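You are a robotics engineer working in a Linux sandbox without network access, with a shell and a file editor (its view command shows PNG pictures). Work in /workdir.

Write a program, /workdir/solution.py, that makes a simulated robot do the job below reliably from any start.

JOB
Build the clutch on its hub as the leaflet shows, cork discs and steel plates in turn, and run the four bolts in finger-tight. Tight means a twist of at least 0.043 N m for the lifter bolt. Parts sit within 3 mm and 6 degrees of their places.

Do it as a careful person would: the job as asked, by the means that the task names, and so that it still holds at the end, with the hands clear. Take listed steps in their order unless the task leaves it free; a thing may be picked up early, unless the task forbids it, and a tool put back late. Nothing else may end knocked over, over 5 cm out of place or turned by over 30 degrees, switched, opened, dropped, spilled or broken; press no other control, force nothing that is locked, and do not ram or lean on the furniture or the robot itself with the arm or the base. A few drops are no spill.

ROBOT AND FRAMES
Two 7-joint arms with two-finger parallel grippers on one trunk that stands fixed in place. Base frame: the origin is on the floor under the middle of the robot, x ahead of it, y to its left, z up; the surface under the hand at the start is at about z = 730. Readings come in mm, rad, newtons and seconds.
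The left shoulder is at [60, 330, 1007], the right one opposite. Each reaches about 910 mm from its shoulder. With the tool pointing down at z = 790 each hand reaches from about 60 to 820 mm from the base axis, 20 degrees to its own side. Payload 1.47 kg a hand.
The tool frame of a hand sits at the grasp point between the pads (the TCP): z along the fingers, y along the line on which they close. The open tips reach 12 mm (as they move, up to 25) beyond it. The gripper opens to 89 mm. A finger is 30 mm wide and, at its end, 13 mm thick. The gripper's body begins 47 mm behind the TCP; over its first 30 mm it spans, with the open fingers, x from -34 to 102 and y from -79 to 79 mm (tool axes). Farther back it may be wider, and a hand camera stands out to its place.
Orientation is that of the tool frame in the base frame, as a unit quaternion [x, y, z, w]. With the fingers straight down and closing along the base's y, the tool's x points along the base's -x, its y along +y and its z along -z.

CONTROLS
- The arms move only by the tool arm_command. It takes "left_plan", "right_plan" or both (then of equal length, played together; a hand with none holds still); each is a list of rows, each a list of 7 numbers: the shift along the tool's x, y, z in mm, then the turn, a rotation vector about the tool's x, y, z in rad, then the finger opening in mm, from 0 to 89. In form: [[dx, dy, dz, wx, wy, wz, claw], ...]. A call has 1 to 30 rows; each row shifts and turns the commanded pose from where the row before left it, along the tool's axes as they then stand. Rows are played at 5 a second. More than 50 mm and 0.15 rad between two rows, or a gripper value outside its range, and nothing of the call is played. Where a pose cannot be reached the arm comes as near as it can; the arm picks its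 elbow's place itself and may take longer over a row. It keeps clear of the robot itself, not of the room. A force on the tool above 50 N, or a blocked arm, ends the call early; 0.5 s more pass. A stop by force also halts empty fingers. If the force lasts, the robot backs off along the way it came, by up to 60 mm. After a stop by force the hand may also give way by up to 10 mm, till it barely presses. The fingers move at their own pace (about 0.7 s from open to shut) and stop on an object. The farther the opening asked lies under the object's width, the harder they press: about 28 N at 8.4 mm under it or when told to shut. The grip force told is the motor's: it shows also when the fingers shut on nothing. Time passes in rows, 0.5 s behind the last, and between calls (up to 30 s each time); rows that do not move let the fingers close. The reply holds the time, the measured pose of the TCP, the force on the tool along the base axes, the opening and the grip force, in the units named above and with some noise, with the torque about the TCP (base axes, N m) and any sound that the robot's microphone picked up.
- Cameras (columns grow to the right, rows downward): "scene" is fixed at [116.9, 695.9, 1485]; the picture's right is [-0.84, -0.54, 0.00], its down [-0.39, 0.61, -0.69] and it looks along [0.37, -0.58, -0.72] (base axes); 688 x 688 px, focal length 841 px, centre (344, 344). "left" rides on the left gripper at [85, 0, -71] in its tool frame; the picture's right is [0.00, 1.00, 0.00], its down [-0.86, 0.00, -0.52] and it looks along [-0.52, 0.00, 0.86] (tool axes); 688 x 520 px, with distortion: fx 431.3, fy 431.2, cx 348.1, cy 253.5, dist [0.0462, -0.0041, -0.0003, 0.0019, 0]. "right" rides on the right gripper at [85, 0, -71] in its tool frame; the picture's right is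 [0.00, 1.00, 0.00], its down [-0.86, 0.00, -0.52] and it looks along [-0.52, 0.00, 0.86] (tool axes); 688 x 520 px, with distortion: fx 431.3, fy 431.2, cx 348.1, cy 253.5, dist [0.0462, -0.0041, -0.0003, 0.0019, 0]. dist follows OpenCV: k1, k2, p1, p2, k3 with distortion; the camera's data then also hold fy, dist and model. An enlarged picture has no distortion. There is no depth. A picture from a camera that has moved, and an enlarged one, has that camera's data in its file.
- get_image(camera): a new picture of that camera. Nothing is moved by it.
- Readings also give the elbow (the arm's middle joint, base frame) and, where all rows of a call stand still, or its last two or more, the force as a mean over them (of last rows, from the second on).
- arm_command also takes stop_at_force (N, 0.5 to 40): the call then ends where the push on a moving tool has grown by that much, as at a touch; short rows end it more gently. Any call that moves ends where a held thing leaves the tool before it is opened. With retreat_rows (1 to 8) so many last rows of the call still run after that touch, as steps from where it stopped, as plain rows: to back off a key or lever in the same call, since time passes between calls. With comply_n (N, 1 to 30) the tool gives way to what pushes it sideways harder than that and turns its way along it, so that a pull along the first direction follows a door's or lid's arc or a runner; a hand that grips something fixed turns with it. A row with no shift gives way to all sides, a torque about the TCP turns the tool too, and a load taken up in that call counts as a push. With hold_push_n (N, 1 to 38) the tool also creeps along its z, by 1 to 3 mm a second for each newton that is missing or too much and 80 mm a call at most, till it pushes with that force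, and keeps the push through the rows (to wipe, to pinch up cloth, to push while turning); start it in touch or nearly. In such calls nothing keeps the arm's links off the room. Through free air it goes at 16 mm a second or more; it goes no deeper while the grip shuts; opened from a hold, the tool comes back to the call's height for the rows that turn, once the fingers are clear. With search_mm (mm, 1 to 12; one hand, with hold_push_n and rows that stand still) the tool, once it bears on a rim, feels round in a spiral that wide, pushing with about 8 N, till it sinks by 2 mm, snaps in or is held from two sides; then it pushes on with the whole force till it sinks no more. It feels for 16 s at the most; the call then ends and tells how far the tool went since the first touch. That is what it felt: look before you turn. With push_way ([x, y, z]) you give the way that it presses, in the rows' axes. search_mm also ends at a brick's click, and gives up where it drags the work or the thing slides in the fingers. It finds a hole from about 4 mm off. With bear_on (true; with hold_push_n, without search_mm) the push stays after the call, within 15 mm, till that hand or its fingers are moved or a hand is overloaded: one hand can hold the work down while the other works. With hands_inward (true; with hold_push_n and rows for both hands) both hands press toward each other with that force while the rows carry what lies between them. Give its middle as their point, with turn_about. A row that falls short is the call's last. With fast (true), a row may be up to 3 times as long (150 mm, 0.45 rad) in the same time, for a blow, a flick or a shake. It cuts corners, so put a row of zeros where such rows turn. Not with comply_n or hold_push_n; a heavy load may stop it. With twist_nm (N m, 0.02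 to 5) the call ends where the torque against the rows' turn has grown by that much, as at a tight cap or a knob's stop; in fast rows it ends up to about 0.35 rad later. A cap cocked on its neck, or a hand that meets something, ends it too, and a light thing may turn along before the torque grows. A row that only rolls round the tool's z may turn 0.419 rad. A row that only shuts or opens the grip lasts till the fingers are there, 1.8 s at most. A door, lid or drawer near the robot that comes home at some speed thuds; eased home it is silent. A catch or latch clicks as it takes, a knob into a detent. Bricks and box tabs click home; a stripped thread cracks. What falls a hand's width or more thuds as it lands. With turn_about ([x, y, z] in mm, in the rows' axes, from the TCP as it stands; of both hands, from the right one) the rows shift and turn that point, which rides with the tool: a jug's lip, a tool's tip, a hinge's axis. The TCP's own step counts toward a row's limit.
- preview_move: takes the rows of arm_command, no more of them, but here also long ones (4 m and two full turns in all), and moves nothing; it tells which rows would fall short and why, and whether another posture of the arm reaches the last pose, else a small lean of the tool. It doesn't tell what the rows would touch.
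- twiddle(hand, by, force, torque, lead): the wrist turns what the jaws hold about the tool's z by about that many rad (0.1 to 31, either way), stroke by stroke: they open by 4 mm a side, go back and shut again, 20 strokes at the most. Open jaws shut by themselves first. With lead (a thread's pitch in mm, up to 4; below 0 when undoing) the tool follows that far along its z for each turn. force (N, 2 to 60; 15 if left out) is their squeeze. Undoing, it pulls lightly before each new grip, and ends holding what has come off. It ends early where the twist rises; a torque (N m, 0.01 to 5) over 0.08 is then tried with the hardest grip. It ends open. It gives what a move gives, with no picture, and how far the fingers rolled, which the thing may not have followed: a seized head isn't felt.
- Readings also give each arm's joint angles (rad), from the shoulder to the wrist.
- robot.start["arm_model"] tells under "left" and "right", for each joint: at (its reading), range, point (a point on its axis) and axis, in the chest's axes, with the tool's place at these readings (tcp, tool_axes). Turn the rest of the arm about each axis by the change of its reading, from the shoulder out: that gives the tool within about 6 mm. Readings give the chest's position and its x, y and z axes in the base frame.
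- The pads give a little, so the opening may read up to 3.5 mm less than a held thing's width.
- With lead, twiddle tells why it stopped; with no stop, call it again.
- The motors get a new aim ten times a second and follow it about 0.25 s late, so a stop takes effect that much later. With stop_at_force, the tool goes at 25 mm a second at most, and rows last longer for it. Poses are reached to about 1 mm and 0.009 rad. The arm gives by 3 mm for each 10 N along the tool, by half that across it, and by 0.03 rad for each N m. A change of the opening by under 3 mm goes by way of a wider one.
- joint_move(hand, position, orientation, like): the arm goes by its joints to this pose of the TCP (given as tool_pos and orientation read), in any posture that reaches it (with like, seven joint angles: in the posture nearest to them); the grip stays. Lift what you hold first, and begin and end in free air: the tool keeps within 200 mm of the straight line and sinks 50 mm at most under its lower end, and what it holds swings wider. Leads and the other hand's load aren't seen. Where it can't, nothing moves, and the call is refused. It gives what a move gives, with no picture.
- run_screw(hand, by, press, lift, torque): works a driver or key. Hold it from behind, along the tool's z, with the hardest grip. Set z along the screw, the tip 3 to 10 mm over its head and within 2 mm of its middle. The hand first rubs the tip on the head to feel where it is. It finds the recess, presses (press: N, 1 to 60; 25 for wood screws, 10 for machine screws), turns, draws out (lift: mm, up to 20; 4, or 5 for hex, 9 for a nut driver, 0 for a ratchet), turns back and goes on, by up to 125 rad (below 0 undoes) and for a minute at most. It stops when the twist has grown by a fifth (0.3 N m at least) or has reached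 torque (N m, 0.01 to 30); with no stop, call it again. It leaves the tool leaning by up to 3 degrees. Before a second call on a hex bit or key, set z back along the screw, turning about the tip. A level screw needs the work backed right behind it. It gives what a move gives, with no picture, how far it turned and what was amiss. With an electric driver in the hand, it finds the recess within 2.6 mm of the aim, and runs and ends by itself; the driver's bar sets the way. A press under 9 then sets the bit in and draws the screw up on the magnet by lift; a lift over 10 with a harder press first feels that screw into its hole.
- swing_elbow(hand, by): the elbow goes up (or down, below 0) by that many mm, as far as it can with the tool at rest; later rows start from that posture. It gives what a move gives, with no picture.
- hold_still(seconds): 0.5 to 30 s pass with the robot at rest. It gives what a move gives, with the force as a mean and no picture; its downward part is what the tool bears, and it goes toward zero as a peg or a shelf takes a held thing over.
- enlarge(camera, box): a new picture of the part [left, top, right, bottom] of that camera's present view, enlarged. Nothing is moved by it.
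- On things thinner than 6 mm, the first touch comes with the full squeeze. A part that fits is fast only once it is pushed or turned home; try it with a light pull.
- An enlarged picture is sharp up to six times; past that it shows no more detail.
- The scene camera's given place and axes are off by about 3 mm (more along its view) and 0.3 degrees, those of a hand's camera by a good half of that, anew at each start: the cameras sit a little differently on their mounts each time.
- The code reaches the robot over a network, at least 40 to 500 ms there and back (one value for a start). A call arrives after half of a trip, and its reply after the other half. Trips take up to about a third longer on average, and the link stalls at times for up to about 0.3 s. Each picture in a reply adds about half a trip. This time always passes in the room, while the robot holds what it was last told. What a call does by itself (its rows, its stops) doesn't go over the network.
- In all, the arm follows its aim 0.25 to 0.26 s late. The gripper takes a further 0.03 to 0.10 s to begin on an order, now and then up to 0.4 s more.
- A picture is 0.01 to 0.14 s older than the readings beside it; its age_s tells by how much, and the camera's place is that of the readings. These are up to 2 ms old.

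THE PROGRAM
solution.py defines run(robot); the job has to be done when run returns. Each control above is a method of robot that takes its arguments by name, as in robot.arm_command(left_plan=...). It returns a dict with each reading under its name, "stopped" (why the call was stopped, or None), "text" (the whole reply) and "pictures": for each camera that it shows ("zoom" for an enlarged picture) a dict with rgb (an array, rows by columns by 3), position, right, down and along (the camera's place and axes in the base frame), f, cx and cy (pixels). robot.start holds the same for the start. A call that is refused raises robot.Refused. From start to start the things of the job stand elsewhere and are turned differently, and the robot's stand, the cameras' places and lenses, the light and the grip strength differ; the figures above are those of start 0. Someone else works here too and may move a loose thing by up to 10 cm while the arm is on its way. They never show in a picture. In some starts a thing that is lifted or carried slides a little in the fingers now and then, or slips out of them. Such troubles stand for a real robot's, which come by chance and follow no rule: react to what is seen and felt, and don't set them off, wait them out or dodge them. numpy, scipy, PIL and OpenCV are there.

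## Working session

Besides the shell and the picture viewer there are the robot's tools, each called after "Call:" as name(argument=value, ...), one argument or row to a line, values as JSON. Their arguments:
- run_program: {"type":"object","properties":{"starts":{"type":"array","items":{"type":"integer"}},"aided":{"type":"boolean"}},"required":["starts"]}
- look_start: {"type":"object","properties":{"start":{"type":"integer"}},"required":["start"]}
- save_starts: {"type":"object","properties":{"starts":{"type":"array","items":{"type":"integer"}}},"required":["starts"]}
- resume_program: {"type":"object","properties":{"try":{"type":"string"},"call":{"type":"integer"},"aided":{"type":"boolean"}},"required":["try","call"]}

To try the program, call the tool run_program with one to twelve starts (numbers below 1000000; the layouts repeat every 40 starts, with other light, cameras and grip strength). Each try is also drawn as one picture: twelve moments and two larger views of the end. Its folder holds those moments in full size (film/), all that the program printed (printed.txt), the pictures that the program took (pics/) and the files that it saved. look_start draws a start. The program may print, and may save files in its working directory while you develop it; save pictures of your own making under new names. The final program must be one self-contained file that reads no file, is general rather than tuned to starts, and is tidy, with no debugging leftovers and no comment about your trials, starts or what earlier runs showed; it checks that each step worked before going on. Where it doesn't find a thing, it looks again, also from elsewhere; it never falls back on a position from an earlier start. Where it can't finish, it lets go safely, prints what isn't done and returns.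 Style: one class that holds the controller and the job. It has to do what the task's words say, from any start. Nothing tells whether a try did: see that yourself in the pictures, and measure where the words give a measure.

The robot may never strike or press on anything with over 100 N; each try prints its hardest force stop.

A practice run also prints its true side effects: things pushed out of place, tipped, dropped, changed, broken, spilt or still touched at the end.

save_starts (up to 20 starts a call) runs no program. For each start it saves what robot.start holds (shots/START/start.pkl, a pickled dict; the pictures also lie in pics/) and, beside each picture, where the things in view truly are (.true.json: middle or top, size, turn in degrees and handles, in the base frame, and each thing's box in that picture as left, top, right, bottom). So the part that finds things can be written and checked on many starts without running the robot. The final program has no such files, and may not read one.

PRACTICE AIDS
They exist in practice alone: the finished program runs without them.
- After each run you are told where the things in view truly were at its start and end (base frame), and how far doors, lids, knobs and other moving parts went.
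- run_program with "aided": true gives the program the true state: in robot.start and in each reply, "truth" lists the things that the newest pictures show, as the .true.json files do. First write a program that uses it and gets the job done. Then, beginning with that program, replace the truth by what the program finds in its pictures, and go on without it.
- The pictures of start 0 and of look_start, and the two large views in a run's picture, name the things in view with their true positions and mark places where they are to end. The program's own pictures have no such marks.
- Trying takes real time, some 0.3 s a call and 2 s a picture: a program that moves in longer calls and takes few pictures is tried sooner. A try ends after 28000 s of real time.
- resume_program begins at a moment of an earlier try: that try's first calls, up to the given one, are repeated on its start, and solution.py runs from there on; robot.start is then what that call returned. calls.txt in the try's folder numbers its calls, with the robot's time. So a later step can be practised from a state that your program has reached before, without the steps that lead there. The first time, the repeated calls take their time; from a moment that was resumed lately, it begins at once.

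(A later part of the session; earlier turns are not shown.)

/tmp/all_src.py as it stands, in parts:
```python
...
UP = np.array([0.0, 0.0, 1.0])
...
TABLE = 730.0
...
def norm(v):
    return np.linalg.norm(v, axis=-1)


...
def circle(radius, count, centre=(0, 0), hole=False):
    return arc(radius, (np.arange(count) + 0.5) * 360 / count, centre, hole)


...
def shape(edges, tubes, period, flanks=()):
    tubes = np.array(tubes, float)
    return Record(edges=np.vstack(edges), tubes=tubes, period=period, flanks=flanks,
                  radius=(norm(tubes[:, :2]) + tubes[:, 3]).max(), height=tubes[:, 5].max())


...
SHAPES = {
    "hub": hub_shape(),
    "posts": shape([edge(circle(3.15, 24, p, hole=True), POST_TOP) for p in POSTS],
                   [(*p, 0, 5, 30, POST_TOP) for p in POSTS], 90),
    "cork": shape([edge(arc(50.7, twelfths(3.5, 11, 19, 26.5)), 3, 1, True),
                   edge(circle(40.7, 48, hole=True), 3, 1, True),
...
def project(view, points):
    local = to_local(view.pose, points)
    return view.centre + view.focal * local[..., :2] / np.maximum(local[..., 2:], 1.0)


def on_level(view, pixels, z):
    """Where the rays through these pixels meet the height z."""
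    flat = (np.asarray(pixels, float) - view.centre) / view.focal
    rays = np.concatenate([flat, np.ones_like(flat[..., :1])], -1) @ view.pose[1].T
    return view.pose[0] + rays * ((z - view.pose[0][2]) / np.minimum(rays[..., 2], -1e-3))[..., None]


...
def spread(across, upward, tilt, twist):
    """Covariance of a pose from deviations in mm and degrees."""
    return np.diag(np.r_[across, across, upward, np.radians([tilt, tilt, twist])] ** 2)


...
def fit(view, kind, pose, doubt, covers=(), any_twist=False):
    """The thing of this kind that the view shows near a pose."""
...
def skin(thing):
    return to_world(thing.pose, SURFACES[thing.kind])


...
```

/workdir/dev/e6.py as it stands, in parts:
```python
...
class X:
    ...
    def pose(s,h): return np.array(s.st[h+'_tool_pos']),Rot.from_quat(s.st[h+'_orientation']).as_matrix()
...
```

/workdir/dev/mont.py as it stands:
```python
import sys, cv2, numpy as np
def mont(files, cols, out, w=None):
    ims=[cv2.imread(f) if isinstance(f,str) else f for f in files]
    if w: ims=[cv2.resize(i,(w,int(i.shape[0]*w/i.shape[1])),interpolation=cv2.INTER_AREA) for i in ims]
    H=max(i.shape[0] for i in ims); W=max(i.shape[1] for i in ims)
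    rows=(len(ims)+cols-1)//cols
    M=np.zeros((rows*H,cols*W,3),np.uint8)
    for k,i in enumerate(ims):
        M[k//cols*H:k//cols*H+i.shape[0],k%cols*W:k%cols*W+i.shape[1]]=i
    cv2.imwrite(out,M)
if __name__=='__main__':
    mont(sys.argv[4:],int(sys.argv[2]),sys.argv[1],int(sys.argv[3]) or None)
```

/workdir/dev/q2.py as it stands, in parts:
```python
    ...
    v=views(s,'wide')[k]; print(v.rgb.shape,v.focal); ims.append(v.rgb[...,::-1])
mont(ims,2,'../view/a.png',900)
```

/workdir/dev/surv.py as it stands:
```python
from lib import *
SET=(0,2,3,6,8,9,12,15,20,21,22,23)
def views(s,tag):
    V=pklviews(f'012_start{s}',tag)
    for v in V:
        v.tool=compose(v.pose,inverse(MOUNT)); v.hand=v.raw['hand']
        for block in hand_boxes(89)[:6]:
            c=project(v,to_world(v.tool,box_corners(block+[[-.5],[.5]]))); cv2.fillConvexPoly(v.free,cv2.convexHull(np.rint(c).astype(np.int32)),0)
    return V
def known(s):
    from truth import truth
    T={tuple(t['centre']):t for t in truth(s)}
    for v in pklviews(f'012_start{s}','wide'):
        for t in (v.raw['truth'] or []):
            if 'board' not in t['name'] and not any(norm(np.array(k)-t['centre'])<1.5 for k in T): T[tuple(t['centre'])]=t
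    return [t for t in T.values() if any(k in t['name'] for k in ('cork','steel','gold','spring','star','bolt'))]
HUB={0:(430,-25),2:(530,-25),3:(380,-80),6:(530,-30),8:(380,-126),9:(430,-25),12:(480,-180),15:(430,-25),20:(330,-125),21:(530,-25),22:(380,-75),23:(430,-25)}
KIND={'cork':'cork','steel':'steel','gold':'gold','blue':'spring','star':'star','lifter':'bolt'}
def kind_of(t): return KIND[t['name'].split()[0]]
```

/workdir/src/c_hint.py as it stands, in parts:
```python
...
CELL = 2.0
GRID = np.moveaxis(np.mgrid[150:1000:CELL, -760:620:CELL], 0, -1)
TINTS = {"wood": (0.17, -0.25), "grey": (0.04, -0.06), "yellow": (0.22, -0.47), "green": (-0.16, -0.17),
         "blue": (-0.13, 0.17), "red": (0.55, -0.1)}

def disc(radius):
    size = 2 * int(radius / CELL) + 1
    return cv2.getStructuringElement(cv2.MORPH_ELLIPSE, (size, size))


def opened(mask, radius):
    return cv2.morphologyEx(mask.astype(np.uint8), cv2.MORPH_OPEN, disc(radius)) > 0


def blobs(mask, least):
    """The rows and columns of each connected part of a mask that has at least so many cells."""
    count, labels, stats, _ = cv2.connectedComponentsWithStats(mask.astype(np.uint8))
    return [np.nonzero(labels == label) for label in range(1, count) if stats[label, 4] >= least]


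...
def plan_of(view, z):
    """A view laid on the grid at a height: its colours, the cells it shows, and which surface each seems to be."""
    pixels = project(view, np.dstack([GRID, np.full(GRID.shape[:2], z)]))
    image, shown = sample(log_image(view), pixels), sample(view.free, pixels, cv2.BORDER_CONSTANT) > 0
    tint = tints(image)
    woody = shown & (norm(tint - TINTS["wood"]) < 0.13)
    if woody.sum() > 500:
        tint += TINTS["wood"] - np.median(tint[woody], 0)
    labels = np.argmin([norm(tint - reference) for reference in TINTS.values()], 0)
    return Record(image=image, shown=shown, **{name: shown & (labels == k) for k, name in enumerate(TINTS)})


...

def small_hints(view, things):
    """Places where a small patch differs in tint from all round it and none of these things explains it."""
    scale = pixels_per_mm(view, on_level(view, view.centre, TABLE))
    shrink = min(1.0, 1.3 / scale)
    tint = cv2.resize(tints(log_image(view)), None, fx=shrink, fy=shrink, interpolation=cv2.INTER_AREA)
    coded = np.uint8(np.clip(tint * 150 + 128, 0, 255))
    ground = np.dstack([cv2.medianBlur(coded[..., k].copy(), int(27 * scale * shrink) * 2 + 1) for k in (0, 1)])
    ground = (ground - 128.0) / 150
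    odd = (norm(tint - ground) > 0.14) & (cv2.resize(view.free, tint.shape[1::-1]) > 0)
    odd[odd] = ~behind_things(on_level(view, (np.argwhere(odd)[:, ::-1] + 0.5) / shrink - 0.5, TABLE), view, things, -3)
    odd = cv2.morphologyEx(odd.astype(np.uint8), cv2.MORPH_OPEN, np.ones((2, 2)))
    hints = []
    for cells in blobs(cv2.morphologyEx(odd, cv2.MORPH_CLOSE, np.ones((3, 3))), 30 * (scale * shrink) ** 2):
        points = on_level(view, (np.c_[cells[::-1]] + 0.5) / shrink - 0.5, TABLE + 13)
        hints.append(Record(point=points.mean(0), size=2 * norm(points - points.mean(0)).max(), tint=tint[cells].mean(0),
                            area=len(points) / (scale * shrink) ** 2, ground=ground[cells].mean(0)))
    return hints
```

View /workdir/view/a.png

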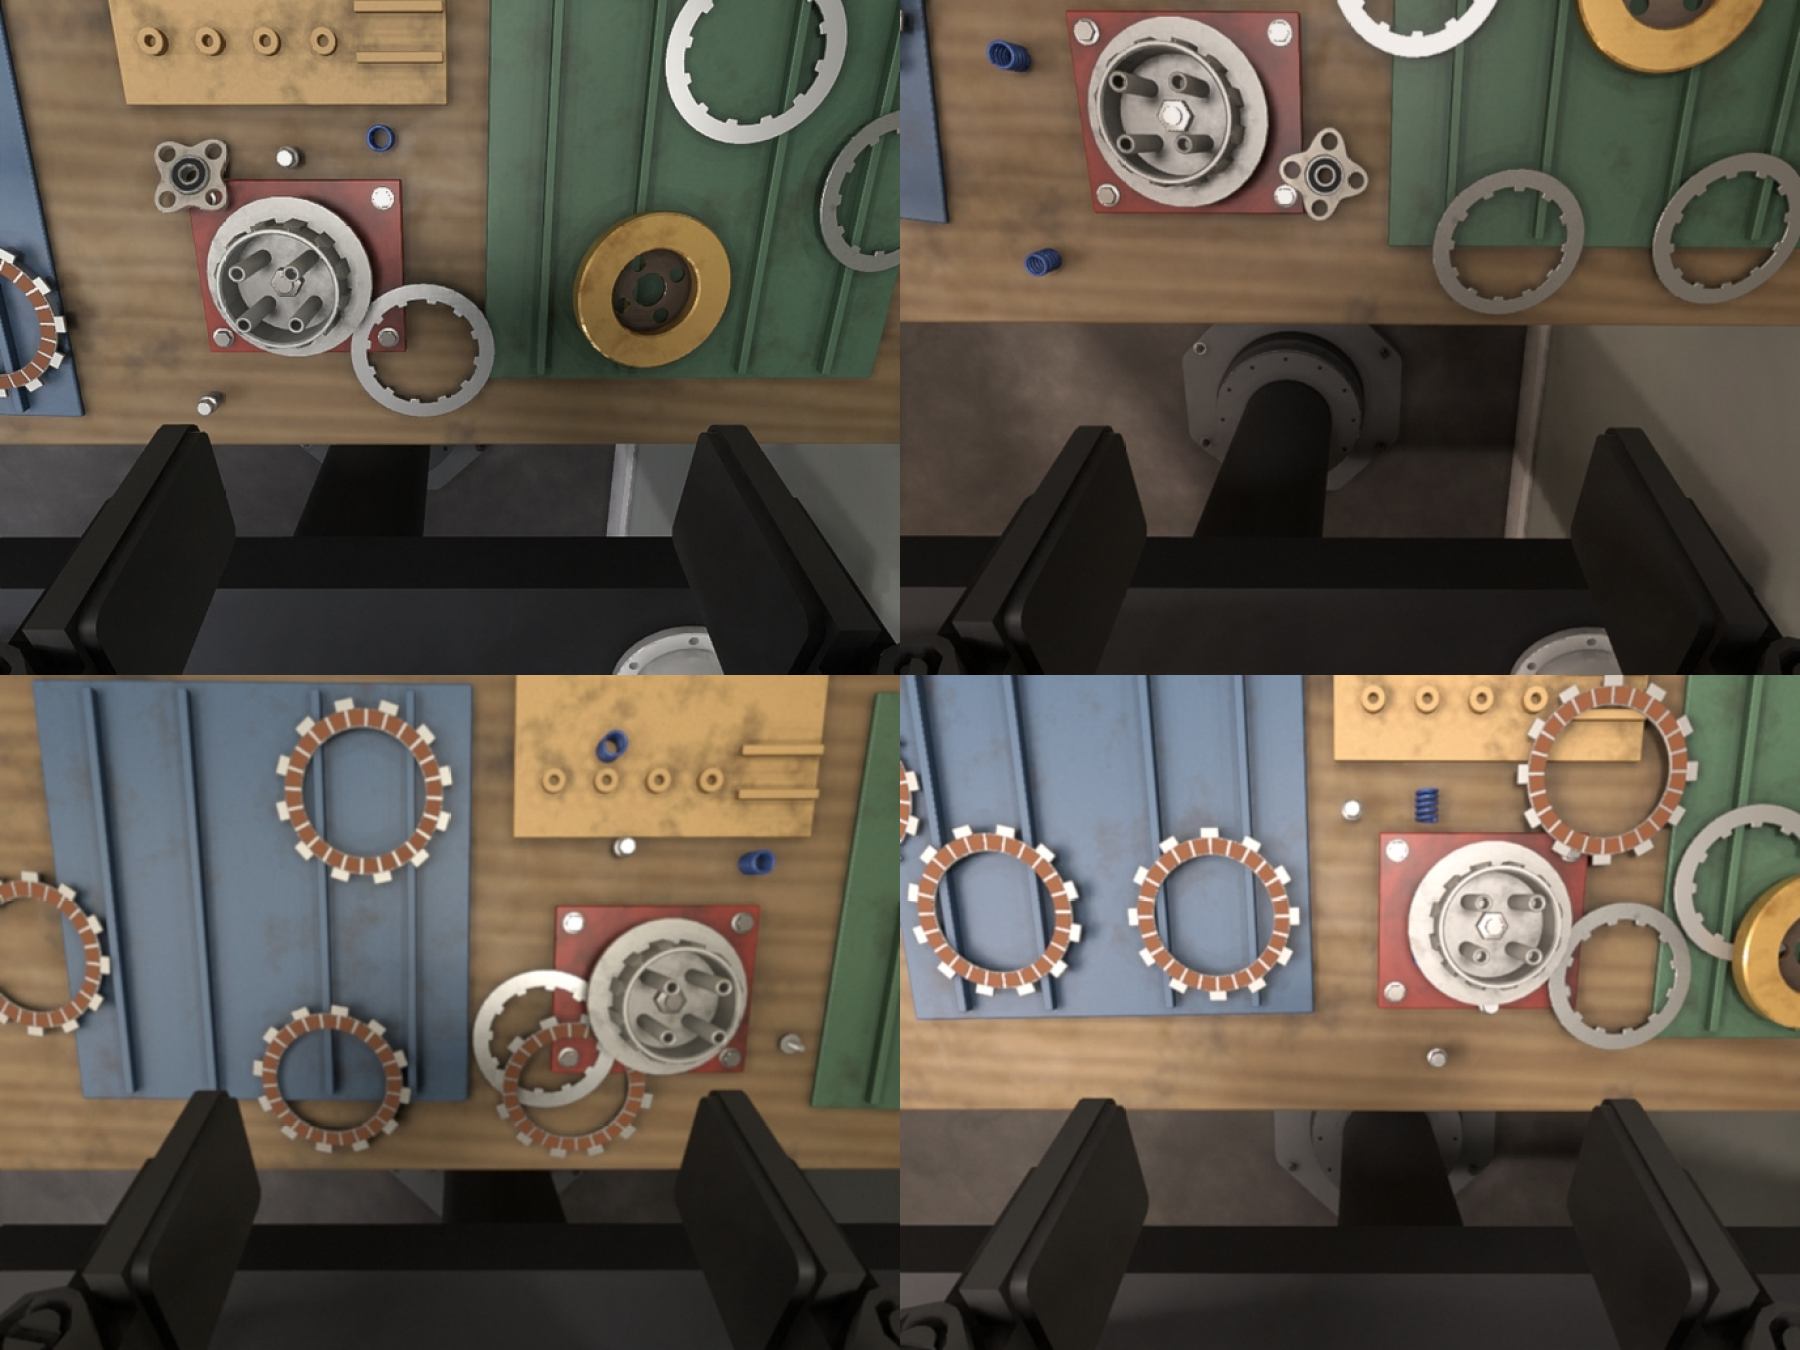

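```bash
cd /workdir; python3 - <<'E'
p='src/c_hint.py'; s=open(p).read()
s=s[:s.index('def small_hints')]
s=s.replace('"blue": (-0.13, 0.17), "red": (0.55, -0.1)}','"blue": (-0.13, 0.15), "navy": (-0.14, 0.38), "red": (0.55, -0.1)}')
s+='''def footprint(points, margin):
    """The cells within a margin of these points."""
    mask = np.zeros(GRID.shape[:2], np.uint8)
    cells = np.clip(np.rint((points[:, :2] - GRID[0, 0]) / CELL).astype(int), 0, np.array(mask.shape) - 1)
    mask[tuple(cells.T)] = 1
    return cv2.dilate(mask, disc(margin)) > 0


def small_hints(view, things):
    """Middles of metal or navy patches that none of these things explains, each with the kinds it may be."""
    level = TABLE + 13
    plan = plan_of(view, level)
    explained = footprint(on_level(view, project(view, np.vstack([skin(thing) for thing in things])), level), 4)
    hints = []
    for mask, kinds in ((plan.navy, ("spring",)), (plan.grey, ("bolt", "star"))):
        for cells in blobs(opened(mask & ~explained, CELL), 8):
            if len(cells[0]) < 600:
                hints.append((np.r_[GRID[cells].mean(0), level], kinds, len(cells[0]), plan.tint[cells].mean(0), plan.image[cells].mean(-1).std()))
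    return hints
'''
s=s.replace('return Record(image=image, shown=shown,','return Record(image=image, tint=tint, shown=shown,')
open(p,'w').write(s)
E
cd dev; cat > q.py <<'E'
from surv import *
import lib; lib.log=lambda *a:0
if os.path.exists('/tmp/th.pkl'): TH=pickle.load(open('/tmp/th.pkl','rb'))
else:
    TH={}
    for s in SET:
        K=known(s); V=views(s,'wide')
        hub=max((fit(v,'hub',(np.r_[HUB[s],738.],np.eye(3)),spread(5,1,.3,1)) for v in (V[3],V[7],V[2])),key=lambda t:t.score)
        TH[s]=[[fit(v,'hub',hub.pose,spread(2,2,.3,.3))]+[fit(v,kind_of(t),(np.array(t['centre'])-UP*SHAPES[kind_of(t)].height/2,np.eye(3)),spread(2,2,6,2),any_twist=True) for t in K if kind_of(t) in('cork','steel','gold')] for v in V]
    pickle.dump(TH,open('/tmp/th.pkl','wb'))
rows=[]; crops=[]
for s in SET:
    K=known(s); V=views(s,'wide')
    small=[t for t in K if kind_of(t) in('spring','bolt','star')]; seen=[0]*len(small); n0=len(rows)
    for v,things in zip(V,TH[s]):
        for point,kinds,n,tint,sd in small_hints(v,things):
            rel=point-things[0].pose[0]
            if not(-125<rel[0]<330 and -450<rel[1]<480) or (rel[0]>280 and abs(rel[1])<260): continue
            d=[norm(on_level(v,project(v,t['centre']),743)-point)+99*(kind_of(t) not in kinds) for t in small]; k=np.argmin(d)
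            ok=int(d[k]<14); seen[k]+=ok
            rows.append((s,kind_of(small[k]) if ok else '-',*rel[:2],sd,n,*tint))
            if not ok:
                c=cv2.resize(cv2.getRectSubPix(np.ascontiguousarray(v.rgb[...,::-1]),(50,50),tuple(map(float,project(v,point)))),(100,100)); cv2.putText(c,'%d %s %d'%(s,kinds[0][0],n),(2,12),0,.4,(0,255,255)); crops.append(c)
    print(s,[kind_of(t)[:2]+str(n) for t,n in zip(small,seen)],'false',sum(r[1]=='-' for r in rows[n0:]))
im=np.full((800,1600,3),255,np.uint8); col={'-':(0,0,255),'spring':(255,0,0),'bolt':(0,160,0),'star':(0,0,0)}
for r in rows:
    cv2.circle(im,(int(300+r[7]*800),int(400+r[6]*800)),2,col[r[1]],-1)
    cv2.circle(im,(int(850+r[4]*1000),int(790-min(r[5],190)*4)),2,col[r[1]],-1)
cv2.line(im,(300,0),(300,800),0); cv2.line(im,(0,400),(800,400),0); cv2.imwrite('../view/b.png',im); print(sum(r[1]=='-' for r in rows),len(rows))
mont(crops[::max(1,len(crops)//150)][:160],16,'../view/a.png',100)
E
time python3 q.py
```

```text
0 ['sp4', 'sp2', 'sp3', 'sp1', 'st5', 'bo0', 'bo3', 'bo3'] false 15
2 ['sp5', 'sp5', 'sp3', 'sp2', 'st3', 'bo3', 'bo2', 'bo3'] false 18
3 ['sp2', 'sp4', 'sp2', 'sp3', 'st4', 'bo3', 'bo4', 'bo3'] false 19
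6 ['sp1', 'sp4', 'sp3', 'st3', 'bo3', 'bo3', 'bo3', 'sp0'] false 16
8 ['sp3', 'sp3', 'sp3', 'sp3', 'st3', 'bo3', 'bo2', 'bo3', 'bo0'] false 15
9 ['sp5', 'sp0', 'sp1', 'sp3', 'st1', 'bo2', 'bo0', 'bo3'] false 27
12 ['sp0', 'sp3', 'sp2', 'sp2', 'st4', 'bo0', 'bo4', 'bo2'] false 30
15 ['sp2', 'sp2', 'sp4', 'sp2', 'st2', 'bo3', 'bo4', 'bo3'] false 15
20 ['sp3', 'sp3', 'sp2', 'sp2', 'st2', 'bo2', 'bo5', 'bo3'] false 2
21 ['sp2', 'sp3', 'sp0', 'sp4', 'st2', 'bo3', 'bo3', 'bo3'] false 20
22 ['sp3', 'sp3', 'sp2', 'sp2', 'st6', 'bo3', 'bo5', 'bo1'] false 13
23 ['sp4', 'sp3', 'sp2', 'sp4', 'st3', 'bo3', 'bo3', 'bo3'] false 16
206 467
real	0m30.997s
user	0m54.246s
sys	0m1.141s
```

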